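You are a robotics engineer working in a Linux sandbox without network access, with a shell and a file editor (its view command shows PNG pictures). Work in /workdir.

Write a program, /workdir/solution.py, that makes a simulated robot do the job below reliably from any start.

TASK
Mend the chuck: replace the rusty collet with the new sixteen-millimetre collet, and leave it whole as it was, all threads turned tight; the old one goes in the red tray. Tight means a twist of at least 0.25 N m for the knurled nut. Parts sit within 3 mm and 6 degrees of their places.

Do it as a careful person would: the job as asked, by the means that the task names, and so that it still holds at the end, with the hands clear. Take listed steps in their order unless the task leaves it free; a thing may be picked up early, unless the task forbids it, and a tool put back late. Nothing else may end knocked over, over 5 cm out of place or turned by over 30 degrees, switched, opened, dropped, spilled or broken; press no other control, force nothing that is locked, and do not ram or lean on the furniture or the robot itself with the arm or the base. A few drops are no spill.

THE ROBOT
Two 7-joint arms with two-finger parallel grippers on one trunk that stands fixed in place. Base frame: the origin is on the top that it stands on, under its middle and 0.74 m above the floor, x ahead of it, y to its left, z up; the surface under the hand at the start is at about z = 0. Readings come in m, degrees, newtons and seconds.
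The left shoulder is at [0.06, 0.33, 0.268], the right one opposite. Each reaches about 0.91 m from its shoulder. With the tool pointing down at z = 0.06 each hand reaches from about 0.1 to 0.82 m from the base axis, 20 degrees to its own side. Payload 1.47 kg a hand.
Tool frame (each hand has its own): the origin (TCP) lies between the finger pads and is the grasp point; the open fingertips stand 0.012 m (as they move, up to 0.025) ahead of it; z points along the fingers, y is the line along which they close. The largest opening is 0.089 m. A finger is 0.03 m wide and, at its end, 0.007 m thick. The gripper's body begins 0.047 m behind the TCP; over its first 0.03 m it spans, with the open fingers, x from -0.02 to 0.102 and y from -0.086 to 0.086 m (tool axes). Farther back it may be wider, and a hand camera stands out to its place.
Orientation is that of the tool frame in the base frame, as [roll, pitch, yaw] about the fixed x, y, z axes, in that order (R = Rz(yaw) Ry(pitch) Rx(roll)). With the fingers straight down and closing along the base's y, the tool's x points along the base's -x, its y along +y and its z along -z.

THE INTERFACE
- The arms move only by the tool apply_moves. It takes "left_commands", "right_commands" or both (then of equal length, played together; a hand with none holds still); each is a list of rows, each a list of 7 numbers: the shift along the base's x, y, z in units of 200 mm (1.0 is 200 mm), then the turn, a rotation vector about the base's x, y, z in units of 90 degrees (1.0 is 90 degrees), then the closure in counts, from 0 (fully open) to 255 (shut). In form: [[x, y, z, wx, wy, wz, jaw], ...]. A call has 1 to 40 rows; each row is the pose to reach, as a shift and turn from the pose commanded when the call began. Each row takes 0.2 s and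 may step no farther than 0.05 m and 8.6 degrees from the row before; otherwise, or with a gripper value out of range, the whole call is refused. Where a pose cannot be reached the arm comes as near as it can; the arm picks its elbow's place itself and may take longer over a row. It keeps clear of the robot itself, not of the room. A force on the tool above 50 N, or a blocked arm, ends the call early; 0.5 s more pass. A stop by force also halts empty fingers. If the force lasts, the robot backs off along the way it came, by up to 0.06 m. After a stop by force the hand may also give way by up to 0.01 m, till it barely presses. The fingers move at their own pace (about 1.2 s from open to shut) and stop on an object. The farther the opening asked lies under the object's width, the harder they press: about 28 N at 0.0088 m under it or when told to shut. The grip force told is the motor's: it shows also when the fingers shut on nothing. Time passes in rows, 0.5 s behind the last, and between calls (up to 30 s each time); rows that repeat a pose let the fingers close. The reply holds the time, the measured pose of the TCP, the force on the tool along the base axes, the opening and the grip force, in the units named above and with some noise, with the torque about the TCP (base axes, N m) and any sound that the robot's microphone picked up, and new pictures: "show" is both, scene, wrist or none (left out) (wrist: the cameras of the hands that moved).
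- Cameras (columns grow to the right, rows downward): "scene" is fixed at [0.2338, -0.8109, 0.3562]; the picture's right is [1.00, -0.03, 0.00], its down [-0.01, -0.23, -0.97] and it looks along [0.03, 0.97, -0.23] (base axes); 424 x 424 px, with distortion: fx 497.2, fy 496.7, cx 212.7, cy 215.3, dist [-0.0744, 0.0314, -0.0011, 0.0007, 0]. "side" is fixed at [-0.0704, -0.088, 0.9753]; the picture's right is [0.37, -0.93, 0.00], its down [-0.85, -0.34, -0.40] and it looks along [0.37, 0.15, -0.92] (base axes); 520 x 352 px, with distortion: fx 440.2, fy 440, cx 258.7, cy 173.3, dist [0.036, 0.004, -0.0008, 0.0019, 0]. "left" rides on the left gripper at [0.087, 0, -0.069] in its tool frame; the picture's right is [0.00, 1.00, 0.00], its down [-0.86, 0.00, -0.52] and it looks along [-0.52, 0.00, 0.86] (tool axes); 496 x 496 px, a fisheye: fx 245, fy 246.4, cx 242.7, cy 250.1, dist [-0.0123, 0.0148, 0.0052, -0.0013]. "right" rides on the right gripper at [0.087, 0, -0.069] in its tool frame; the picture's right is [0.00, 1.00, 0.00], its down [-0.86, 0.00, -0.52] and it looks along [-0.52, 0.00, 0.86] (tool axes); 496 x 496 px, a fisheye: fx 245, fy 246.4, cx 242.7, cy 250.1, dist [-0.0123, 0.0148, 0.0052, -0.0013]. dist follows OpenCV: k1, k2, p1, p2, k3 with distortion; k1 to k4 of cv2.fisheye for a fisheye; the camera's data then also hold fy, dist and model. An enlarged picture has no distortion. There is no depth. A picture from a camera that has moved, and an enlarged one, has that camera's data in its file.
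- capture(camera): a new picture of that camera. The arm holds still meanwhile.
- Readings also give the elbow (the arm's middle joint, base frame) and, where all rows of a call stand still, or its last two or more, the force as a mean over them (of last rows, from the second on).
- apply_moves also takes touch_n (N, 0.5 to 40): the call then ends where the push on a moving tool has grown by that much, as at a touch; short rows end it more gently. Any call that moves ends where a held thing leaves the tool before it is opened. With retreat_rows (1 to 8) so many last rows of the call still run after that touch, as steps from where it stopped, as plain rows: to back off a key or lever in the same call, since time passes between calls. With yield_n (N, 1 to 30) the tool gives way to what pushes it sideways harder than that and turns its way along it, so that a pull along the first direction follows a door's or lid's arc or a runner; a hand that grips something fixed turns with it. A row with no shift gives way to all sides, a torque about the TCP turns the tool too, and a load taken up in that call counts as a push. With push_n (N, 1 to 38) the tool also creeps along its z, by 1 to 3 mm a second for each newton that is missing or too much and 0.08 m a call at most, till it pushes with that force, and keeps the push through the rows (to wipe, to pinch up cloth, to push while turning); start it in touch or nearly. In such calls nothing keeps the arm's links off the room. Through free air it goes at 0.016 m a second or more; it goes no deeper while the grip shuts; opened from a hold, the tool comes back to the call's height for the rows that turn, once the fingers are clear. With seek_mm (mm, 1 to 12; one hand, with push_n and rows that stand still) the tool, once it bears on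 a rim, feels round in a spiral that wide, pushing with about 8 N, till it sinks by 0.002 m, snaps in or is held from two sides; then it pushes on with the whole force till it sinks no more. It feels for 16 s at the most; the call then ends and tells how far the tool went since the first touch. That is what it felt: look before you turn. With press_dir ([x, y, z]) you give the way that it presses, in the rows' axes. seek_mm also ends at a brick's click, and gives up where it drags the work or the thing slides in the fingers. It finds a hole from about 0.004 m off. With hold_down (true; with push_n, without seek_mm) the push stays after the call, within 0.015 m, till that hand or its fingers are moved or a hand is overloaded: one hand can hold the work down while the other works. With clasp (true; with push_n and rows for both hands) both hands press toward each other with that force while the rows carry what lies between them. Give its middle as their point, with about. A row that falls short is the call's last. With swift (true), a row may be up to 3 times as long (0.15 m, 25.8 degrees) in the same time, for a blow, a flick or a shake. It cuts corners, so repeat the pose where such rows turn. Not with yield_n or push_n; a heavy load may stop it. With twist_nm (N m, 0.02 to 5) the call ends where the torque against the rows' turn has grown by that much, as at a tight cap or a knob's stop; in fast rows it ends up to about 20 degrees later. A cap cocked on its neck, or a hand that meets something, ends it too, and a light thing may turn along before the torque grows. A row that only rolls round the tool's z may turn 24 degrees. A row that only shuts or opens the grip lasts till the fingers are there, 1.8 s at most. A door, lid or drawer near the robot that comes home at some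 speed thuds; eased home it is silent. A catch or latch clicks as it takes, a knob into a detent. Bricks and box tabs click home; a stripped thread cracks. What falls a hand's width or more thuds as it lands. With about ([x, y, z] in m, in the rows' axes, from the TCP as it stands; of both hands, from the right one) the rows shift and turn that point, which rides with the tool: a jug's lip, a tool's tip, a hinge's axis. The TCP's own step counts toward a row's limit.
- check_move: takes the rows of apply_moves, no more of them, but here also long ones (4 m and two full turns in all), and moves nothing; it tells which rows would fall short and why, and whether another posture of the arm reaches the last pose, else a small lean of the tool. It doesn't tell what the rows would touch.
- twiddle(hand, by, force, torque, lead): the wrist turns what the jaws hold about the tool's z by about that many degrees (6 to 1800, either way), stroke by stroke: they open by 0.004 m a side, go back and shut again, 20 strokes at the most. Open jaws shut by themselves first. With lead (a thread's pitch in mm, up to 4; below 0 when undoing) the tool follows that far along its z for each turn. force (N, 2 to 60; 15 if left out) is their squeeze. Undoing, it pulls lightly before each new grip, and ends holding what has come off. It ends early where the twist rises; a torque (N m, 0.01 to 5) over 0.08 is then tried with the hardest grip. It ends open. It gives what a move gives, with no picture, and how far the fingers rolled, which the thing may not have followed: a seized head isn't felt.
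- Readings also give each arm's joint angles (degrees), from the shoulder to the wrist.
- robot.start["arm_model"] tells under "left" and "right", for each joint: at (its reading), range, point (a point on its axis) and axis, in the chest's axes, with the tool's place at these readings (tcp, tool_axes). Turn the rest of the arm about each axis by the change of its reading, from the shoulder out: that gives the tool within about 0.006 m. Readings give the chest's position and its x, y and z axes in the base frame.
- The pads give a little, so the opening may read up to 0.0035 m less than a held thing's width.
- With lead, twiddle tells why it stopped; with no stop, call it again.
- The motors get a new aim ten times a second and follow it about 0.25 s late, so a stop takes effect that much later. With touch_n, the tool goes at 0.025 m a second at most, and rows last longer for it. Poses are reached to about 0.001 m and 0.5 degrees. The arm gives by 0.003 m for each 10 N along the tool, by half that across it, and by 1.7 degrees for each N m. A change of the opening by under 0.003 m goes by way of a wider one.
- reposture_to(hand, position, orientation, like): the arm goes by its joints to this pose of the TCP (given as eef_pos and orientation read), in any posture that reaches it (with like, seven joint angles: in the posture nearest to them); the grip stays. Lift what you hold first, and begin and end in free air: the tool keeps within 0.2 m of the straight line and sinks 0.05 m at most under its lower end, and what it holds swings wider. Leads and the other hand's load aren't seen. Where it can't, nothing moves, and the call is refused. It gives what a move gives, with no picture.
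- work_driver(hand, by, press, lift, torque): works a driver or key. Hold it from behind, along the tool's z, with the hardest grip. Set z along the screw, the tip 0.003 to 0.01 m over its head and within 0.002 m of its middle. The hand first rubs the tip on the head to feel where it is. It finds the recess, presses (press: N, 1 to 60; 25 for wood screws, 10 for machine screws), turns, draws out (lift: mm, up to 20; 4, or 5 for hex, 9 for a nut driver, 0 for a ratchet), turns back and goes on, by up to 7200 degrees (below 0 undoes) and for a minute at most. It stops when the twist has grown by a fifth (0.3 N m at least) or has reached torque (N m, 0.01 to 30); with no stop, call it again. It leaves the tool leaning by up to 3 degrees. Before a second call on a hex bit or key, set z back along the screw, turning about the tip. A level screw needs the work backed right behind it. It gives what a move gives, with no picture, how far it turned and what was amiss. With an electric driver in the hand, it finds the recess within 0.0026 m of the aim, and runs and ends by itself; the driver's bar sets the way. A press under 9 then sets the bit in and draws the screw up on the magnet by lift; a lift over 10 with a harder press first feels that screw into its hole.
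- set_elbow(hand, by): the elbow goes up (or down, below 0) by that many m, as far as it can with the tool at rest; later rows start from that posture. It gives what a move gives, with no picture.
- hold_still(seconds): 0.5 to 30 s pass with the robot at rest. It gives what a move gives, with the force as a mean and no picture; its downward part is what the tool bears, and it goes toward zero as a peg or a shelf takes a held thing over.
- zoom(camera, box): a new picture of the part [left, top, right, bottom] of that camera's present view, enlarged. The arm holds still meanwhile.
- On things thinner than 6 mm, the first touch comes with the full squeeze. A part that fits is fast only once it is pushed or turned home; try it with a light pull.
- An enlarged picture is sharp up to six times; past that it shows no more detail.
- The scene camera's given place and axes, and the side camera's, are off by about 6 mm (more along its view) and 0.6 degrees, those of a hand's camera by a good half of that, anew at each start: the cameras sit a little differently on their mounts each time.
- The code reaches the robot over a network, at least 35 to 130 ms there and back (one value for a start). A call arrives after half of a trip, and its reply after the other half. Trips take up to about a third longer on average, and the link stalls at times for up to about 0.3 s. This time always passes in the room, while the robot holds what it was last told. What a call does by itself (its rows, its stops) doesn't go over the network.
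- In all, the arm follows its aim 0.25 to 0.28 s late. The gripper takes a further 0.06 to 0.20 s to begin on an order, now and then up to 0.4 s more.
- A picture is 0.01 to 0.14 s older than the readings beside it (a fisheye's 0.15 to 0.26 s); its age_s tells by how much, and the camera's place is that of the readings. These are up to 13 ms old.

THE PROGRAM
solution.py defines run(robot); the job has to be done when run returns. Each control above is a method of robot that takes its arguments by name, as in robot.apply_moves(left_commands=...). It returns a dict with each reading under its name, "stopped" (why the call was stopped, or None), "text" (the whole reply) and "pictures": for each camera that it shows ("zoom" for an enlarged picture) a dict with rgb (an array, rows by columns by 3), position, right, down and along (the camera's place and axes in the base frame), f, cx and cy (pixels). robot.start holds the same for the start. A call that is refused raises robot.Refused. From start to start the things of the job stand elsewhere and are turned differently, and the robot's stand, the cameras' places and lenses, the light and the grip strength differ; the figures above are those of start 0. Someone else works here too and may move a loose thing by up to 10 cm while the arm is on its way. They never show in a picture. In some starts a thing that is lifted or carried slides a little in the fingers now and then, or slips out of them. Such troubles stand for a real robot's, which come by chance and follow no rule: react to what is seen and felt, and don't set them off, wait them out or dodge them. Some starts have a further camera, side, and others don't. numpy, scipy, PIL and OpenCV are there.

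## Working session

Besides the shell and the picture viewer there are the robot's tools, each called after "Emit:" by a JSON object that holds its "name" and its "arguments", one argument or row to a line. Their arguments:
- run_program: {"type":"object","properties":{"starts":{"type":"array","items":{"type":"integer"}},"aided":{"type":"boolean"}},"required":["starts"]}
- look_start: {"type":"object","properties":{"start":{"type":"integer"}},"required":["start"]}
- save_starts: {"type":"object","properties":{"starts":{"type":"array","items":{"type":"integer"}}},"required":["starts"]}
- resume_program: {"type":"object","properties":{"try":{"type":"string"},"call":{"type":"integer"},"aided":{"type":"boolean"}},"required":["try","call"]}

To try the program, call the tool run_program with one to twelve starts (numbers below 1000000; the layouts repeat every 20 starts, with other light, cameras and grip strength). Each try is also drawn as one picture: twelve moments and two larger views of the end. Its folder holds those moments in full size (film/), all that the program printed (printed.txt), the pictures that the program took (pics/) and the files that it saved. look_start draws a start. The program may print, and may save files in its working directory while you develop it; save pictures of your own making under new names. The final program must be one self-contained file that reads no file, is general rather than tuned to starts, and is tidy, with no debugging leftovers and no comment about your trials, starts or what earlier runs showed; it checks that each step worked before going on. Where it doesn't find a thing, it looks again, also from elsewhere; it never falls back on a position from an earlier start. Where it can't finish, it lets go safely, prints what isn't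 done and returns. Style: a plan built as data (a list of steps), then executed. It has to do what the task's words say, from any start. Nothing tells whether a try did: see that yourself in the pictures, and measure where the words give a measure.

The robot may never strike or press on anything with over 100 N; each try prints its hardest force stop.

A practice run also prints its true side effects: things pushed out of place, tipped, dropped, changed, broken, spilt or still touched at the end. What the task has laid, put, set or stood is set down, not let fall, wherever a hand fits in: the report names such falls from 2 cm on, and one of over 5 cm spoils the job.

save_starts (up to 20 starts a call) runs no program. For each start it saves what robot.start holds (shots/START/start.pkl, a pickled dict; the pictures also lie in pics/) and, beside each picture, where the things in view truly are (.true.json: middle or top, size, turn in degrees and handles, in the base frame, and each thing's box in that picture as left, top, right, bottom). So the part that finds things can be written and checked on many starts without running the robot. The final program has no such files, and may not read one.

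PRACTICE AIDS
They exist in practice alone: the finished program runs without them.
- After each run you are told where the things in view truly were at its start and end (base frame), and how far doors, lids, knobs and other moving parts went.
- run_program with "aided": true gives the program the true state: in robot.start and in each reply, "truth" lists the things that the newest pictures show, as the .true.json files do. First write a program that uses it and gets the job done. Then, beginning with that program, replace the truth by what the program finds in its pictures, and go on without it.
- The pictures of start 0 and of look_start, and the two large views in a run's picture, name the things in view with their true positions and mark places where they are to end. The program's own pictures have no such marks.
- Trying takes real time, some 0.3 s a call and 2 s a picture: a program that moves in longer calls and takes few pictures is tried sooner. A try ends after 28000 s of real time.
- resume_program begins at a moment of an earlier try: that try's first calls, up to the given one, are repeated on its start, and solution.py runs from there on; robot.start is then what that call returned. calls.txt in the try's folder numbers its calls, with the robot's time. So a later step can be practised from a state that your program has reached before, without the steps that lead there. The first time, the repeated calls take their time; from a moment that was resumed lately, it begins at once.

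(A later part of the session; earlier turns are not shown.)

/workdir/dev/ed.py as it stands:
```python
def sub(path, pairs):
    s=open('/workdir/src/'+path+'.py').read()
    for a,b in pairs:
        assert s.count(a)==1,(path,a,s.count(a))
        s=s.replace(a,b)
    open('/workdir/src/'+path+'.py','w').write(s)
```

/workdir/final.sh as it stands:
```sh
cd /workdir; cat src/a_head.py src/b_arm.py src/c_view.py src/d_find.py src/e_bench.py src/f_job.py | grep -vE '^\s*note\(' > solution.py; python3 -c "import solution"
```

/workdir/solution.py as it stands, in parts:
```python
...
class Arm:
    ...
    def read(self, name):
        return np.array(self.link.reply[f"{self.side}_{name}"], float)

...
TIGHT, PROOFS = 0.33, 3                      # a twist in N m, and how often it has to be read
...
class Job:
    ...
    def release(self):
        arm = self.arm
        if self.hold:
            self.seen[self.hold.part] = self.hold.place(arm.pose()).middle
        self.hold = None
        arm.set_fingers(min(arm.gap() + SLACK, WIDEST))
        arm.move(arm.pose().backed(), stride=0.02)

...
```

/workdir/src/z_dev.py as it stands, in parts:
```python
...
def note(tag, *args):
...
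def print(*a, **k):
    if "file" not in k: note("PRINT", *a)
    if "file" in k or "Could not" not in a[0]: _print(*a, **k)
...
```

Emit:
{"name": "run_program", "arguments": {
  "starts": [80,81,82,83,84,85,86,87,88,89]
}}

```text
start 80: the program ran to its end; ended at 356 s after 192 calls; force stops 0; side effects: none; picture: runs/045_start80/film.png
truly, at the start (base frame, m): sixteen-millimetre collet middle [0.418, -0.244, 0.021], turned -34.0 degrees; knurled nut middle [0.305, -0.11, 0.083], turned -90.0 degrees; rusty collet middle [0.305, -0.11, 0.072], turned -90.0 degrees; red tray top [0.184, 0.197, 0.004], turned -114.0 degrees; four-millimetre collet middle [0.29, -0.263, 0.029], turned -115.0 degrees; ten-millimetre collet middle [0.267, -0.312, 0.029], turned -98.0 degrees; collet leaflet middle [0.536, 0.068, 0.133], turned -106.0 degrees; collet block middle [0.263, -0.31, 0.01], turned -115.0 degrees; scrap tray middle [0.184, 0.197, 0.016], turned -114.0 degrees
truly, at the end (base frame, m): sixteen-millimetre collet middle [0.306, -0.11, 0.072], turned 66.0 degrees; knurled nut middle [0.305, -0.11, 0.082], turned 28.0 degrees; rusty collet middle [0.186, 0.201, 0.025], turned -148.0 degrees; red tray top [0.184, 0.197, 0.004], turned -114.0 degrees; four-millimetre collet middle [0.29, -0.263, 0.029], turned -115.0 degrees; collet leaflet middle [0.536, 0.068, 0.133], turned -106.0 degrees; ten-millimetre collet middle [0.267, -0.312, 0.029], turned -98.0 degrees; collet block middle [0.263, -0.31, 0.01], turned -115.0 degrees
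Could not seat the new collet in the chuck: the new collet is no longer where it was.
The chuck is mended.

start 81: the program ran to its end; ended at 324 s after 174 calls; force stops 0; side effects: none; picture: runs/045_start81/film.png
truly, at the start (base frame, m): sixteen-millimetre collet middle [0.202, -0.197, 0.021], turned 70.0 degrees; knurled nut middle [0.305, -0.16, 0.083], turned -90.0 degrees; rusty collet middle [0.305, -0.16, 0.072], turned -90.0 degrees; red tray top [0.357, 0.235, 0.004], turned -121.0 degrees; collet leaflet middle [0.527, -0.179, 0.133], turned -97.0 degrees; four-millimetre collet middle [0.223, -0.298, 0.029], turned -106.0 degrees; ten-millimetre collet middle [0.208, -0.35, 0.029], turned -89.0 degrees; collet block middle [0.204, -0.348, 0.01], turned -106.0 degrees; scrap tray middle [0.357, 0.235, 0.016], turned -121.0 degrees
truly, at the end (base frame, m): sixteen-millimetre collet middle [0.305, -0.16, 0.072], turned 47.0 degrees; knurled nut middle [0.305, -0.16, 0.082], turned 17.0 degrees; rusty collet middle [0.349, 0.227, 0.025], turned -45.0 degrees; red tray top [0.357, 0.235, 0.004], turned -121.0 degrees; collet leaflet middle [0.527, -0.179, 0.133], turned -97.0 degrees; scrap tray middle [0.357, 0.235, 0.016], turned -121.0 degrees; four-millimetre collet middle [0.223, -0.298, 0.029], turned -106.0 degrees; ten-millimetre collet middle [0.208, -0.35, 0.029], turned -89.0 degrees
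The chuck is mended.

start 82: the program ran to its end; ended at 376 s after 202 calls; force stops 0; side effects: none; picture: runs/045_start82/film.png
truly, at the start (base frame, m): sixteen-millimetre collet middle [0.372, -0.211, 0.021], turned -146.0 degrees; knurled nut middle [0.305, -0.11, 0.083], turned -90.0 degrees; rusty collet middle [0.305, -0.11, 0.072], turned -90.0 degrees; red tray top [0.305, 0.182, 0.004], turned -105.0 degrees; four-millimetre collet middle [0.271, -0.266, 0.029], turned -103.0 degrees; ten-millimetre collet middle [0.259, -0.319, 0.029], turned -86.0 degrees; collet block middle [0.255, -0.318, 0.01], turned -103.0 degrees; collet leaflet middle [0.604, -0.133, 0.133], turned -104.0 degrees; scrap tray middle [0.305, 0.182, 0.016], turned -105.0 degrees
truly, at the end (base frame, m): sixteen-millimetre collet middle [0.306, -0.11, 0.072], turned -124.0 degrees; knurled nut middle [0.305, -0.11, 0.082], turned -85.0 degrees; rusty collet middle [0.303, 0.186, 0.025], turned -69.0 degrees; red tray top [0.305, 0.182, 0.004], turned -105.0 degrees; four-millimetre collet middle [0.271, -0.266, 0.029], turned -103.0 degrees; collet leaflet middle [0.604, -0.133, 0.133], turned -104.0 degrees; ten-millimetre collet middle [0.259, -0.319, 0.029], turned -86.0 degrees; scrap tray middle [0.305, 0.182, 0.016], turned -105.0 degrees; collet block middle [0.255, -0.318, 0.01], turned -103.0 degrees
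Could not unscrew the nut and set it aside: the right arm was stopped: stopped in row 3 (right hand): the held thing left the tool; the commanded pose is now the measured one.
The chuck is mended.

start 83: the program ran to its end; ended at 333 s after 185 calls; force stops 0; side effects: none; picture: runs/045_start83/film.png
truly, at the start (base frame, m): sixteen-millimetre collet middle [0.37, -0.264, 0.021], turned 97.0 degrees; knurled nut middle [0.305, -0.11, 0.083], turned -90.0 degrees; rusty collet middle [0.305, -0.11, 0.072], turned -90.0 degrees; red tray top [0.291, 0.152, 0.004], turned -113.0 degrees; ten-millimetre collet middle [0.206, -0.293, 0.029], turned -55.0 degrees; four-millimetre collet middle [0.189, -0.242, 0.029], turned -72.0 degrees; collet block middle [0.202, -0.294, 0.01], turned -72.0 degrees; scrap tray middle [0.291, 0.152, 0.016], turned -113.0 degrees; collet leaflet middle [0.583, 0.03, 0.133], turned -79.0 degrees
truly, at the end (base frame, m): sixteen-millimetre collet middle [0.305, -0.109, 0.072], turned 126.0 degrees; knurled nut middle [0.305, -0.11, 0.082], turned 25.0 degrees; rusty collet middle [0.288, 0.161, 0.025], turned -67.0 degrees; red tray top [0.291, 0.152, 0.004], turned -113.0 degrees; four-millimetre collet middle [0.189, -0.242, 0.029], turned -72.0 degrees; ten-millimetre collet middle [0.206, -0.293, 0.029], turned -55.0 degrees; scrap tray middle [0.291, 0.152, 0.016], turned -113.0 degrees
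The chuck is mended.

start 84: the program ran to its end; ended at 356 s after 197 calls; force stops 0; side effects: none; picture: runs/045_start84/film.png
truly, at the start (base frame, m): sixteen-millimetre collet middle [0.197, -0.4, 0.021], turned 55.0 degrees; knurled nut middle [0.305, -0.11, 0.083], turned -90.0 degrees; rusty collet middle [0.305, -0.11, 0.072], turned -90.0 degrees; red tray top [0.198, 0.15, 0.004], turned -104.0 degrees; collet leaflet middle [0.566, -0.047, 0.133], turned -91.0 degrees; four-millimetre collet middle [0.417, -0.218, 0.029], turned -90.0 degrees
truly, at the end (base frame, m): sixteen-millimetre collet middle [0.305, -0.111, 0.072], turned 121.0 degrees; knurled nut middle [0.305, -0.11, 0.082], turned -20.0 degrees; rusty collet middle [0.2, 0.154, 0.025], turned -60.0 degrees; red tray top [0.198, 0.15, 0.004], turned -104.0 degrees; four-millimetre collet middle [0.417, -0.218, 0.029], turned -90.0 degrees; ten-millimetre collet middle [0.417, -0.272, 0.029], turned -73.0 degrees; collet block middle [0.413, -0.272, 0.01], turned -90.0 degrees; collet leaflet middle [0.566, -0.047, 0.133], turned -91.0 degrees
The chuck is mended.

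start 85: the program ran to its end; ended at 337 s after 181 calls; force stops 0; side effects: none; picture: runs/045_start85/film.png
truly, at the start (base frame, m): sixteen-millimetre collet middle [0.372, -0.219, 0.021], turned -20.0 degrees; knurled nut middle [0.305, -0.11, 0.083], turned -90.0 degrees; rusty collet middle [0.305, -0.11, 0.072], turned -90.0 degrees; red tray top [0.324, 0.296, 0.004], turned -84.0 degrees; collet leaflet middle [0.596, -0.022, 0.133], turned -84.0 degrees; four-millimetre collet middle [0.188, -0.204, 0.029], turned -80.0 degrees; ten-millimetre collet middle [0.197, -0.257, 0.029], turned -63.0 degrees; collet block middle [0.193, -0.258, 0.01], turned -80.0 degrees; scrap tray middle [0.324, 0.296, 0.016], turned -84.0 degrees
truly, at the end (base frame, m): sixteen-millimetre collet middle [0.305, -0.11, 0.072], turned 1.0 degrees; knurled nut middle [0.305, -0.11, 0.082], turned -10.0 degrees; rusty collet middle [0.324, 0.283, 0.025], turned -39.0 degrees; red tray top [0.324, 0.296, 0.004], turned -84.0 degrees; scrap tray middle [0.324, 0.296, 0.016], turned -84.0 degrees; ten-millimetre collet middle [0.197, -0.257, 0.029], turned -63.0 degrees; four-millimetre collet middle [0.188, -0.204, 0.029], turned -80.0 degrees; collet leaflet middle [0.596, -0.022, 0.133], turned -84.0 degrees; collet block middle [0.193, -0.258, 0.01], turned -80.0 degrees
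The chuck is mended.

start 86: the program ran to its end; ended at 339 s after 178 calls; force stops 0; side effects: none; picture: runs/045_start86/film.png
truly, at the start (base frame, m): sixteen-millimetre collet middle [0.161, -0.137, 0.021], turned -47.0 degrees; knurled nut middle [0.305, -0.11, 0.083], turned -90.0 degrees; rusty collet middle [0.305, -0.11, 0.072], turned -90.0 degrees; red tray top [0.199, 0.216, 0.004], turned -64.0 degrees; collet leaflet middle [0.534, 0.082, 0.133], turned -75.0 degrees; four-millimetre collet middle [0.366, -0.27, 0.029], turned -60.0 degrees; ten-millimetre collet middle [0.393, -0.317, 0.029], turned -43.0 degrees; collet block middle [0.389, -0.319, 0.01], turned -60.0 degrees; scrap tray middle [0.199, 0.216, 0.016], turned -64.0 degrees
truly, at the end (base frame, m): sixteen-millimetre collet middle [0.305, -0.109, 0.072], turned -66.0 degrees; knurled nut middle [0.305, -0.11, 0.082], turned 23.0 degrees; rusty collet middle [0.194, 0.224, 0.025], turned -147.0 degrees; red tray top [0.199, 0.216, 0.004], turned -64.0 degrees; four-millimetre collet middle [0.366, -0.27, 0.029], turned -60.0 degrees; ten-millimetre collet middle [0.393, -0.317, 0.029], turned -43.0 degrees; collet leaflet middle [0.534, 0.082, 0.133], turned -75.0 degrees; collet block middle [0.389, -0.319, 0.01], turned -60.0 degrees
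The chuck is mended.

start 87: the program ran to its end; ended at 372 s after 194 calls; force stops 0; side effects: none; picture: runs/045_start87/film.png
truly, at the start (base frame, m): sixteen-millimetre collet middle [0.26, -0.06, 0.021], turned 82.0 degrees; knurled nut middle [0.255, -0.16, 0.083], turned -90.0 degrees; rusty collet middle [0.255, -0.16, 0.072], turned -90.0 degrees; red tray top [0.221, 0.242, 0.004], turned -54.0 degrees; collet leaflet middle [0.518, -0.013, 0.133], turned -95.0 degrees; four-millimetre collet middle [0.294, -0.299, 0.029], turned -103.0 degrees; ten-millimetre collet middle [0.282, -0.352, 0.029], turned -86.0 degrees; collet block middle [0.279, -0.351, 0.01], turned -103.0 degrees; scrap tray middle [0.221, 0.242, 0.016], turned -54.0 degrees
truly, at the end (base frame, m): sixteen-millimetre collet middle [0.255, -0.16, 0.072], turned 47.0 degrees; knurled nut middle [0.255, -0.16, 0.082], turned 109.0 degrees; rusty collet middle [0.226, 0.248, 0.025], turned -134.0 degrees; red tray top [0.221, 0.242, 0.004], turned -54.0 degrees; four-millimetre collet middle [0.294, -0.299, 0.029], turned -103.0 degrees; collet leaflet middle [0.518, -0.013, 0.133], turned -95.0 degrees; ten-millimetre collet middle [0.282, -0.352, 0.029], turned -86.0 degrees; scrap tray middle [0.221, 0.242, 0.016], turned -54.0 degrees; collet block middle [0.279, -0.351, 0.01], turned -103.0 degrees
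The chuck is mended.

start 88: the program ran to its end; ended at 357 s after 188 calls; force stops 0; side effects: none; picture: runs/045_start88/film.png
truly, at the start (base frame, m): sixteen-millimetre collet middle [0.049, -0.209, 0.021], turned 44.0 degrees; knurled nut middle [0.209, 0.06, 0.083], turned -135.0 degrees; rusty collet middle [0.209, 0.06, 0.072], turned -135.0 degrees; red tray top [0.378, 0.389, 0.004], turned -130.0 degrees; collet leaflet middle [0.522, 0.037, 0.133], turned -125.0 degrees; scrap tray middle [0.378, 0.389, 0.016], turned -130.0 degrees; four-millimetre collet middle [0.192, -0.065, 0.029], turned -110.0 degrees; ten-millimetre collet middle [0.173, -0.116, 0.029], turned -93.0 degrees
truly, at the end (base frame, m): sixteen-millimetre collet middle [0.208, 0.06, 0.072], turned 48.0 degrees; knurled nut middle [0.209, 0.06, 0.082], turned -81.0 degrees; rusty collet middle [0.381, 0.395, 0.025], turned -63.0 degrees; red tray top [0.379, 0.389, 0.004], turned -130.0 degrees; collet leaflet middle [0.522, 0.037, 0.133], turned -125.0 degrees; four-millimetre collet middle [0.192, -0.065, 0.029], turned -110.0 degrees
The chuck is mended.

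start 89: the program ran to its end; ended at 353 s after 181 calls; force stops 0; side effects: none; picture: runs/045_start89/film.png
truly, at the start (base frame, m): sixteen-millimetre collet middle [0.242, -0.295, 0.021], turned -84.0 degrees; knurled nut middle [0.255, -0.01, 0.083], turned -90.0 degrees; rusty collet middle [0.255, -0.01, 0.072], turned -90.0 degrees; red tray top [0.356, 0.336, 0.004], turned -58.0 degrees; four-millimetre collet middle [0.371, -0.139, 0.029], turned -116.0 degrees; ten-millimetre collet middle [0.347, -0.187, 0.029], turned -99.0 degrees; collet leaflet middle [0.555, -0.034, 0.133], turned -85.0 degrees; scrap tray middle [0.356, 0.336, 0.016], turned -58.0 degrees; collet block middle [0.344, -0.186, 0.01], turned -116.0 degrees
truly, at the end (base frame, m): sixteen-millimetre collet middle [0.255, -0.01, 0.072], turned -36.0 degrees; knurled nut middle [0.255, -0.01, 0.082], turned 39.0 degrees; rusty collet middle [0.356, 0.336, 0.025], turned -29.0 degrees; red tray top [0.356, 0.336, 0.004], turned -58.0 degrees; four-millimetre collet middle [0.371, -0.139, 0.029], turned -116.0 degrees; ten-millimetre collet middle [0.347, -0.187, 0.029], turned -99.0 degrees; collet block middle [0.344, -0.186, 0.01], turned -116.0 degrees; collet leaflet middle [0.555, -0.034, 0.133], turned -85.0 degrees; scrap tray middle [0.356, 0.336, 0.016], turned -58.0 degrees
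The chuck is mended.
```

View /workdir/runs/045_start82/film.png

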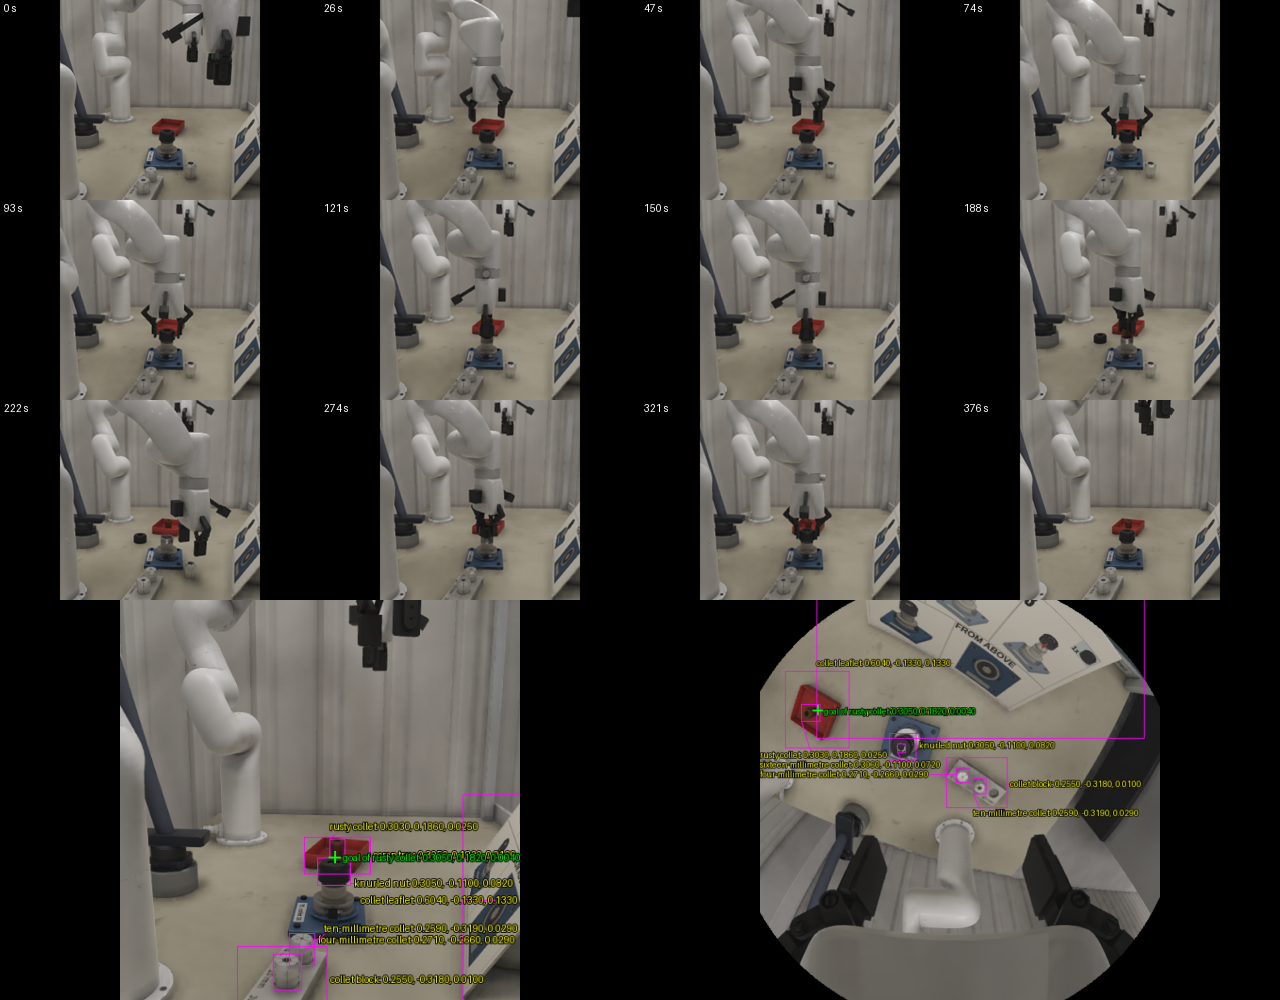

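```bash
cd /workdir; sed -n 45,125p src/d_find.py; tail -5 runs/045_start82/calls.txt
```

```text
    section = [(half_depth, foot)] + [(LEAFLET_SLOPE * z - half_depth, z) for z in (foot, LEAFLET_TOP)]
    return np.array([leaflet.point + along * unit(leaflet.yaw) + depth * unit(leaflet.yaw + 90) + z * UP
                     for along in (-half_width, half_width) for depth, z in section])


class Overview(View):
    """A whole fisheye picture, with its colours measured against the table's."""

    def __init__(self, picture, shift=0.0, white=None):
        super().__init__(picture, shift)
        rows, columns = np.indices(self.tone.shape[:2])
        self.open = np.float32((np.hypot(columns - picture["cx"], rows - picture["cy"]) < 255) & (rows < 350))
        self.white = np.median(self.tone[100:300, 130:360], axis=(0, 1)) if white is None else white
        red, green, blue = np.moveaxis(cv2.GaussianBlur(self.tone - self.white, (0, 0), 0.8), -1, 0)
        self.blue = ramp(blue - red, 0.2, 0.35) * ramp(-red, 0.1, 0.3)
        self.red = ramp(red - green, 0.5, 0.7) * ramp(blue - green, -0.25, -0.15)
        self.rust = ramp(red - green, 0.15, 0.3) * ramp(green - blue, 0.0, 0.08)
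        self.black = ramp(-np.maximum(red, blue), 0.35, 0.7)
        grey = (red + green + blue) / 3
        steep = np.hypot(*(cv2.Sobel(grey, -1, *order, scale=1 / 8) for order in ((1, 0), (0, 1))))
        self.taken = np.maximum.reduce([cv2.morphologyEx(ramp(steep, 0.015, 0.04), cv2.MORPH_CLOSE, np.ones((5, 5))),
                                        ramp(np.hypot(red - green, green - blue), 0.05, 0.09), self.black])

    def hide(self, corners, margin=3):
        """Leave out the part of the picture that a convex body fills."""
        lines = np.linspace(corners[:, None], corners[None], 5).reshape(-1, 3)
        outline = cv2.convexHull(np.clip(self.project(lines), -2000, 2000).astype(np.int32))
        cv2.fillConvexPoly(self.open, outline, 0)
        cv2.polylines(self.open, [outline], True, 0, 2 * margin)


def plan_of(views, quality, z, unseen=0.0):
    """A quality of the pictures as it would lie on the level z, averaged over the views."""
    seen = sum(view.sample(view.open, GRID + z * UP) for view in views)
    total = sum(view.sample(view.open * getattr(view, quality), GRID + z * UP) for view in views)
    return np.where(seen > 0.5, total / np.maximum(seen, 0.5), np.float32(unseen))


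def find_leaflet(views):
    """The leaflet's easel, by the blue drawings on its sheet."""
    margin, marks = 70, []
    for z, blue, bare in LEAFLET_PRINT:
        plan = cv2.GaussianBlur(cv2.dilate(plan_of(views, "blue", z), np.ones((3, 3))), (0, 0), 2)
        plan = np.pad(plan[::2, ::2], margin)
        depth = LEAFLET_SLOPE * z - LEAFLET_HALF[1] + 0.003
        marks += [(plan, along, depth, weight) for weight, row in ((1, blue), (-1, bare)) for along in row]
    best, found = 0.4 * sum(weight > 0 for *_, weight in marks), None
    places = GRID[::2, ::2]
    for yaw in range(-180, 180, 3):
        score = 0
        for plan, along, depth, weight in marks:
            i, j, _ = np.rint((along * unit(yaw) + depth * unit(yaw + 90)) / (2 * CELL)).astype(int) + margin
            score = score + weight * plan[i:i + places.shape[0], j:j + places.shape[1]]
        if score.max() > best:
            best, found = score.max(), Placed(places.reshape(-1, 3)[score.argmax()], yaw)
    return found


def find_chuck(views):
    """Places where a black nut stands over a blue plate, the likeliest first."""
    return peaks(ring_mean(plan_of(views, "blue", 0.012), 0.04, 0.056)
                 * ring_mean(plan_of(views, "black", 0.088), 0.0, 0.024), 0.15)


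def find_tray(views):
    """The red tray, from the view that shows it whole and most nearly from above."""
    found = []
    for view in views:
        labels, count = ndimage.label(plan_of([view], "red", TRAY_TOP * 0.6) > 0.5)
        for label in np.flatnonzero(np.bincount(labels.ravel())[1:] > 0.005 / CELL ** 2) + 1:
            middle, size, yaw = cv2.minAreaRect(GRID[labels == label][:, :2].astype(np.float32))
            misfit = np.abs(np.sort(size)[::-1] - np.multiply(TRAY_HALF, 2)).sum()
            if misfit < 0.05:
                found.append((misfit, Placed(level(middle), yaw if size[0] > size[1] else yaw + 90)))
    return min(found, key=lambda entry: entry[0])[1] if found else None


def find_blobs(views, quality, z, radius, near):
    """Places where a patch of some quality stands out from what is round it; clear ones near a point first."""
    around = ring_mean(plan_of(views, "taken", z, unseen=0.5), 2 * radius, 3.2 * radius)
    clearness = ring_mean(plan_of(views, quality, z), 0.0, radius) * (1 - 0.8 * around)
198 367.5 s apply_moves
199 368.9 s apply_moves
200 370.4 s apply_moves
201 370.5 s zoom
202 375.8 s apply_moves
```

```bash
cd /workdir; cat > /tmp/e.py <<'E'
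import sys; sys.path.insert(0,'dev')
from ed import sub
sub('f_job',[('''                note("twist", arm.read("moment")[2])
                proofs += abs(arm.read("moment")[2]) >= TIGHT
                if proofs == PROOFS:
                    return self.release()
''','''                twist = abs(arm.read("moment")[2])
                note("twist", twist)
                proofs += twist >= TIGHT
                if proofs == PROOFS:
                    print(f"The nut is turned tight with {twist:.2f} N m.")
                    return self.release()
''')])
E
python3 /tmp/e.py; sh final.sh; grep -n -A14 "def screw_nut_tight" solution.py | tail -9
```

```text
1444-            turned = (heading - arm.pose().heading + 20) % 360 - 20
1445-            height -= fall * turned / STROKE
1446-            for _ in np.arange(turned, STROKE, 3) if stopped else ():
1447-                arm.roll(-3)
1448-                twist = abs(arm.read("moment")[2])
1449-                proofs += twist >= TIGHT
1450-                if proofs == PROOFS:
1451-                    print(f"The nut is turned tight with {twist:.2f} N m.")
1452-                    return self.release()
```

Emit:
{"name": "run_program", "arguments": {
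  "starts": [90,91,92,93,94,95,96,97,98,99,100,101]
}}

```text
start 90: the program ran to its end; ended at 370 s after 197 calls; force stops 0; side effects: none; picture: runs/046_start90/film.png
truly, at the start (base frame, m): sixteen-millimetre collet middle [0.39, -0.062, 0.021], turned -61.0 degrees; knurled nut middle [0.305, -0.01, 0.083], turned -90.0 degrees; rusty collet middle [0.305, -0.01, 0.072], turned -90.0 degrees; red tray top [0.226, 0.406, 0.004], turned -125.0 degrees; four-millimetre collet middle [0.332, -0.136, 0.029], turned -104.0 degrees; ten-millimetre collet middle [0.319, -0.189, 0.029], turned -87.0 degrees; collet block middle [0.315, -0.188, 0.01], turned -104.0 degrees; collet leaflet middle [0.547, 0.087, 0.133], turned -89.0 degrees; scrap tray middle [0.226, 0.406, 0.016], turned -125.0 degrees
truly, at the end (base frame, m): sixteen-millimetre collet middle [0.305, -0.009, 0.072], turned 40.0 degrees; knurled nut middle [0.305, -0.01, 0.082], turned -51.0 degrees; rusty collet middle [0.226, 0.406, 0.025], turned -12.0 degrees; red tray top [0.226, 0.406, 0.004], turned -125.0 degrees; collet leaflet middle [0.547, 0.087, 0.133], turned -89.0 degrees; ten-millimetre collet middle [0.319, -0.189, 0.029], turned -87.0 degrees; four-millimetre collet middle [0.332, -0.136, 0.029], turned -104.0 degrees; collet block middle [0.315, -0.188, 0.01], turned -104.0 degrees
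The nut is turned tight with 0.52 N m.
The chuck is mended.

start 91: the simulator could not run this start; take another

start 92: the program ran to its end; ended at 343 s after 190 calls; force stops 0; side effects: none; picture: runs/046_start92/film.png
truly, at the start (base frame, m): sixteen-millimetre collet middle [0.319, -0.191, 0.021], turned -171.0 degrees; knurled nut middle [0.305, -0.11, 0.083], turned -90.0 degrees; rusty collet middle [0.305, -0.11, 0.072], turned -90.0 degrees; red tray top [0.166, 0.142, 0.004], turned -63.0 degrees; collet leaflet middle [0.526, 0.012, 0.133], turned -91.0 degrees; ten-millimetre collet middle [0.383, -0.32, 0.029], turned -78.0 degrees; four-millimetre collet middle [0.387, -0.266, 0.029], turned -95.0 degrees; collet block middle [0.379, -0.32, 0.01], turned -95.0 degrees; scrap tray middle [0.166, 0.142, 0.016], turned -63.0 degrees
truly, at the end (base frame, m): sixteen-millimetre collet middle [0.305, -0.11, 0.072], turned -52.0 degrees; knurled nut middle [0.305, -0.11, 0.082], turned 26.0 degrees; rusty collet middle [0.164, 0.144, 0.025], turned -56.0 degrees; red tray top [0.166, 0.142, 0.004], turned -63.0 degrees; four-millimetre collet middle [0.387, -0.266, 0.029], turned -95.0 degrees; ten-millimetre collet middle [0.383, -0.32, 0.029], turned -78.0 degrees; collet block middle [0.379, -0.32, 0.01], turned -95.0 degrees; collet leaflet middle [0.526, 0.012, 0.133], turned -91.0 degrees
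The nut is turned tight with 0.49 N m.
The chuck is mended.

start 93: the program ran to its end; ended at 326 s after 173 calls; force stops 0; side effects: none; picture: runs/046_start93/film.png
truly, at the start (base frame, m): sixteen-millimetre collet middle [0.172, -0.171, 0.021], turned 168.0 degrees; knurled nut middle [0.305, -0.16, 0.083], turned -90.0 degrees; rusty collet middle [0.305, -0.16, 0.072], turned -90.0 degrees; red tray top [0.195, 0.098, 0.004], turned -113.0 degrees; collet leaflet middle [0.565, -0.079, 0.133], turned -110.0 degrees; ten-millimetre collet middle [0.322, -0.376, 0.029], turned -57.0 degrees; four-millimetre collet middle [0.307, -0.324, 0.029], turned -74.0 degrees; collet block middle [0.318, -0.377, 0.01], turned -74.0 degrees; scrap tray middle [0.195, 0.098, 0.016], turned -113.0 degrees
truly, at the end (base frame, m): sixteen-millimetre collet middle [0.305, -0.16, 0.072], turned 147.0 degrees; knurled nut middle [0.305, -0.16, 0.082], turned 30.0 degrees; rusty collet middle [0.196, 0.102, 0.025], turned -53.0 degrees; red tray top [0.195, 0.098, 0.004], turned -113.0 degrees; four-millimetre collet middle [0.307, -0.324, 0.029], turned -74.0 degrees; ten-millimetre collet middle [0.322, -0.376, 0.029], turned -57.0 degrees; collet leaflet middle [0.565, -0.079, 0.133], turned -110.0 degrees; collet block middle [0.318, -0.377, 0.01], turned -74.0 degrees
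The nut is turned tight with 0.37 N m.
The chuck is mended.

start 94: the program ran to its end; ended at 421 s after 236 calls; force stops 0; side effects: none; picture: runs/046_start94/film.png
truly, at the start (base frame, m): sixteen-millimetre collet middle [0.235, -0.031, 0.021], turned 66.0 degrees; knurled nut middle [0.279, 0.131, 0.083], turned -135.0 degrees; rusty collet middle [0.279, 0.131, 0.072], turned -135.0 degrees; red tray top [0.499, 0.505, 0.004], turned -129.0 degrees; collet leaflet middle [0.559, 0.127, 0.133], turned -126.0 degrees; scrap tray middle [0.499, 0.505, 0.016], turned -129.0 degrees; four-millimetre collet middle [0.144, 0.157, 0.029], turned -125.0 degrees; ten-millimetre collet middle [0.113, 0.113, 0.029], turned -108.0 degrees; collet block middle [0.109, 0.115, 0.01], turned -125.0 degrees
truly, at the end (base frame, m): sixteen-millimetre collet middle [0.279, 0.131, 0.072], turned 88.0 degrees; knurled nut middle [0.279, 0.131, 0.082], turned -111.0 degrees; rusty collet middle [0.496, 0.509, 0.025], turned -129.0 degrees; red tray top [0.499, 0.505, 0.004], turned -129.0 degrees; collet leaflet middle [0.559, 0.127, 0.133], turned -126.0 degrees
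Could not put the rusty collet in the red tray: the left arm was stopped: stopped in row 1 (left hand): the held thing left the tool; the commanded pose is now the measured one.
Could not put the nut on its thread: the left arm was stopped: stopped in row 3 (left hand): the held thing left the tool; the commanded pose is now the measured one.
Could not put the nut on its thread: the left arm was stopped: stopped in row 3 (left hand): the held thing left the tool; the commanded pose is now the measured one.
The nut is turned tight with 0.60 N m.
The chuck is mended.

start 95: the program ran to its end; ended at 336 s after 182 calls; force stops 0; side effects: none; picture: runs/046_start95/film.png
truly, at the start (base frame, m): sixteen-millimetre collet middle [0.289, -0.083, 0.021], turned -13.0 degrees; knurled nut middle [0.305, 0.04, 0.083], turned -90.0 degrees; rusty collet middle [0.305, 0.04, 0.072], turned -90.0 degrees; red tray top [0.388, 0.39, 0.004], turned -84.0 degrees; scrap tray middle [0.388, 0.39, 0.016], turned -84.0 degrees; collet leaflet middle [0.588, 0.063, 0.133], turned -79.0 degrees; ten-millimetre collet middle [0.194, -0.142, 0.029], turned -47.0 degrees; four-millimetre collet middle [0.17, -0.093, 0.029], turned -64.0 degrees; collet block middle [0.19, -0.144, 0.01], turned -64.0 degrees
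truly, at the end (base frame, m): sixteen-millimetre collet middle [0.305, 0.04, 0.072], turned 43.0 degrees; knurled nut middle [0.305, 0.04, 0.082], turned 39.0 degrees; rusty collet middle [0.392, 0.393, 0.025], turned -30.0 degrees; red tray top [0.388, 0.39, 0.004], turned -84.0 degrees; ten-millimetre collet middle [0.194, -0.142, 0.029], turned -47.0 degrees; four-millimetre collet middle [0.17, -0.093, 0.029], turned -64.0 degrees; collet leaflet middle [0.588, 0.063, 0.133], turned -79.0 degrees; collet block middle [0.19, -0.144, 0.01], turned -64.0 degrees; scrap tray middle [0.388, 0.39, 0.016], turned -84.0 degrees
The nut is turned tight with 0.36 N m.
The chuck is mended.

start 96: the program ran to its end; ended at 323 s after 175 calls; force stops 0; side effects: none; picture: runs/046_start96/film.png
truly, at the start (base frame, m): sixteen-millimetre collet middle [0.242, -0.286, 0.021], turned -70.0 degrees; knurled nut middle [0.205, -0.01, 0.083], turned -90.0 degrees; rusty collet middle [0.205, -0.01, 0.072], turned -90.0 degrees; red tray top [0.256, 0.332, 0.004], turned -101.0 degrees; collet leaflet middle [0.449, 0.229, 0.133], turned -91.0 degrees; ten-millimetre collet middle [0.178, -0.212, 0.029], turned -73.0 degrees; four-millimetre collet middle [0.177, -0.158, 0.029], turned -90.0 degrees; collet block middle [0.174, -0.212, 0.01], turned -90.0 degrees; scrap tray middle [0.256, 0.332, 0.016], turned -101.0 degrees
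truly, at the end (base frame, m): sixteen-millimetre collet middle [0.205, -0.01, 0.072], turned 14.0 degrees; knurled nut middle [0.205, -0.01, 0.082], turned 33.0 degrees; rusty collet middle [0.251, 0.316, 0.025], turned -127.0 degrees; red tray top [0.256, 0.332, 0.004], turned -101.0 degrees; collet leaflet middle [0.449, 0.229, 0.133], turned -91.0 degrees; four-millimetre collet middle [0.177, -0.158, 0.029], turned -90.0 degrees; ten-millimetre collet middle [0.178, -0.212, 0.029], turned -73.0 degrees; scrap tray middle [0.256, 0.332, 0.016], turned -101.0 degrees; collet block middle [0.174, -0.212, 0.01], turned -90.0 degrees
The nut is turned tight with 0.39 N m.
The chuck is mended.

start 97: the program ran to its end; ended at 375 s after 199 calls; force stops 0; side effects: none; picture: runs/046_start97/film.png
truly, at the start (base frame, m): sixteen-millimetre collet middle [0.204, -0.44, 0.021], turned -83.0 degrees; knurled nut middle [0.205, -0.11, 0.083], turned -90.0 degrees; rusty collet middle [0.205, -0.11, 0.072], turned -90.0 degrees; red tray top [0.276, 0.225, 0.004], turned -106.0 degrees; collet leaflet middle [0.502, -0.05, 0.133], turned -86.0 degrees; four-millimetre collet middle [0.188, -0.235, 0.029], turned -88.0 degrees; ten-millimetre collet middle [0.19, -0.289, 0.029], turned -71.0 degrees; scrap tray middle [0.276, 0.225, 0.016], turned -106.0 degrees
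truly, at the end (base frame, m): sixteen-millimetre collet middle [0.205, -0.11, 0.072], turned 12.0 degrees; knurled nut middle [0.205, -0.11, 0.082], turned 20.0 degrees; rusty collet middle [0.277, 0.227, 0.025], turned -72.0 degrees; red tray top [0.276, 0.225, 0.004], turned -106.0 degrees; collet leaflet middle [0.502, -0.05, 0.133], turned -86.0 degrees; scrap tray middle [0.276, 0.225, 0.016], turned -106.0 degrees; four-millimetre collet middle [0.188, -0.235, 0.029], turned -88.0 degrees; ten-millimetre collet middle [0.19, -0.289, 0.029], turned -71.0 degrees
The nut is turned tight with 0.40 N m.
The chuck is mended.

start 98: the program ran to its end; ended at 351 s after 192 calls; force stops 0; side effects: none; picture: runs/046_start98/film.png
truly, at the start (base frame, m): sixteen-millimetre collet middle [0.278, -0.264, 0.021], turned -75.0 degrees; knurled nut middle [0.305, -0.11, 0.083], turned -90.0 degrees; rusty collet middle [0.305, -0.11, 0.072], turned -90.0 degrees; red tray top [0.321, 0.164, 0.004], turned -89.0 degrees; collet leaflet middle [0.608, 0.036, 0.133], turned -103.0 degrees; ten-millimetre collet middle [0.195, -0.32, 0.029], turned -59.0 degrees; collet block middle [0.191, -0.321, 0.01], turned -76.0 degrees; four-millimetre collet middle [0.182, -0.268, 0.029], turned -76.0 degrees; scrap tray middle [0.321, 0.164, 0.016], turned -89.0 degrees
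truly, at the end (base frame, m): sixteen-millimetre collet middle [0.305, -0.11, 0.072], turned -50.0 degrees; knurled nut middle [0.305, -0.11, 0.082], turned 22.0 degrees; rusty collet middle [0.32, 0.168, 0.025], turned -72.0 degrees; red tray top [0.321, 0.164, 0.004], turned -89.0 degrees; scrap tray middle [0.321, 0.164, 0.016], turned -89.0 degrees; four-millimetre collet middle [0.182, -0.268, 0.029], turned -76.0 degrees; ten-millimetre collet middle [0.195, -0.32, 0.029], turned -59.0 degrees
The nut is turned tight with 0.60 N m.
The chuck is mended.

start 99: the program ran to its end; ended at 345 s after 185 calls; force stops 0; side effects: none; picture: runs/046_start99/film.png
truly, at the start (base frame, m): sixteen-millimetre collet middle [0.048, -0.211, 0.021], turned -17.0 degrees; knurled nut middle [0.205, -0.01, 0.083], turned -90.0 degrees; rusty collet middle [0.205, -0.01, 0.072], turned -90.0 degrees; red tray top [0.323, 0.347, 0.004], turned -100.0 degrees; four-millimetre collet middle [0.273, -0.179, 0.029], turned -76.0 degrees; collet leaflet middle [0.499, 0.024, 0.133], turned -76.0 degrees; ten-millimetre collet middle [0.286, -0.232, 0.029], turned -59.0 degrees; scrap tray middle [0.323, 0.347, 0.016], turned -100.0 degrees; collet block middle [0.282, -0.233, 0.01], turned -76.0 degrees
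truly, at the end (base frame, m): sixteen-millimetre collet middle [0.205, -0.01, 0.072], turned -22.0 degrees; knurled nut middle [0.205, -0.01, 0.082], turned 123.0 degrees; rusty collet middle [0.321, 0.348, 0.025], turned -18.0 degrees; red tray top [0.323, 0.347, 0.004], turned -100.0 degrees; four-millimetre collet middle [0.273, -0.179, 0.029], turned -76.0 degrees; collet leaflet middle [0.499, 0.024, 0.133], turned -76.0 degrees; ten-millimetre collet middle [0.286, -0.232, 0.029], turned -59.0 degrees; scrap tray middle [0.323, 0.347, 0.016], turned -100.0 degrees; collet block middle [0.282, -0.233, 0.01], turned -76.0 degrees
The nut is turned tight with 0.38 N m.
The chuck is mended.

start 100: the program ran to its end; ended at 344 s after 184 calls; force stops 0; side effects: none; picture: runs/046_start100/film.png
truly, at the start (base frame, m): sixteen-millimetre collet middle [0.418, -0.244, 0.021], turned -34.0 degrees; knurled nut middle [0.305, -0.11, 0.083], turned -90.0 degrees; rusty collet middle [0.305, -0.11, 0.072], turned -90.0 degrees; red tray top [0.184, 0.197, 0.004], turned -114.0 degrees; four-millimetre collet middle [0.29, -0.263, 0.029], turned -115.0 degrees; ten-millimetre collet middle [0.267, -0.312, 0.029], turned -98.0 degrees; collet block middle [0.263, -0.31, 0.01], turned -115.0 degrees; collet leaflet middle [0.536, 0.068, 0.133], turned -106.0 degrees; scrap tray middle [0.184, 0.197, 0.016], turned -114.0 degrees
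truly, at the end (base frame, m): sixteen-millimetre collet middle [0.306, -0.11, 0.072], turned -4.0 degrees; knurled nut middle [0.305, -0.11, 0.082], turned -2.0 degrees; rusty collet middle [0.185, 0.203, 0.025], turned -147.0 degrees; red tray top [0.184, 0.197, 0.004], turned -114.0 degrees; four-millimetre collet middle [0.29, -0.263, 0.029], turned -115.0 degrees; collet leaflet middle [0.536, 0.068, 0.133], turned -106.0 degrees; ten-millimetre collet middle [0.267, -0.312, 0.029], turned -98.0 degrees; collet block middle [0.263, -0.31, 0.01], turned -115.0 degrees
The nut is turned tight with 0.60 N m.
The chuck is mended.

start 101: the program ran to its end; ended at 328 s after 181 calls; force stops 0; side effects: none; picture: runs/046_start101/film.png
truly, at the start (base frame, m): sixteen-millimetre collet middle [0.202, -0.197, 0.021], turned 70.0 degrees; knurled nut middle [0.305, -0.16, 0.083], turned -90.0 degrees; rusty collet middle [0.305, -0.16, 0.072], turned -90.0 degrees; red tray top [0.357, 0.235, 0.004], turned -121.0 degrees; collet leaflet middle [0.527, -0.179, 0.133], turned -97.0 degrees; four-millimetre collet middle [0.223, -0.298, 0.029], turned -106.0 degrees; ten-millimetre collet middle [0.208, -0.35, 0.029], turned -89.0 degrees; collet block middle [0.204, -0.348, 0.01], turned -106.0 degrees; scrap tray middle [0.357, 0.235, 0.016], turned -121.0 degrees
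truly, at the end (base frame, m): sixteen-millimetre collet middle [0.305, -0.16, 0.072], turned 49.0 degrees; knurled nut middle [0.305, -0.16, 0.082], turned 30.0 degrees; rusty collet middle [0.352, 0.225, 0.025], turned -63.0 degrees; red tray top [0.357, 0.235, 0.004], turned -121.0 degrees; collet leaflet middle [0.527, -0.179, 0.133], turned -97.0 degrees; scrap tray middle [0.357, 0.235, 0.016], turned -121.0 degrees; four-millimetre collet middle [0.223, -0.298, 0.029], turned -106.0 degrees; ten-millimetre collet middle [0.208, -0.35, 0.029], turned -89.0 degrees
The nut is turned tight with 0.37 N m.
The chuck is mended.
```

```bash
cd /workdir; ls -la runs/046_start91 2>&1 | head; tail -3 runs/046_start91/calls.txt 2>/dev/null; cat runs/046_start91/printed.txt 2>/dev/null; cmp solution.py runs/046_start101/solution.py && echo "solution.py is the version that was run"
```

```text
ls: cannot access 'runs/046_start91': No such file or directory
solution.py is the version that was run
```

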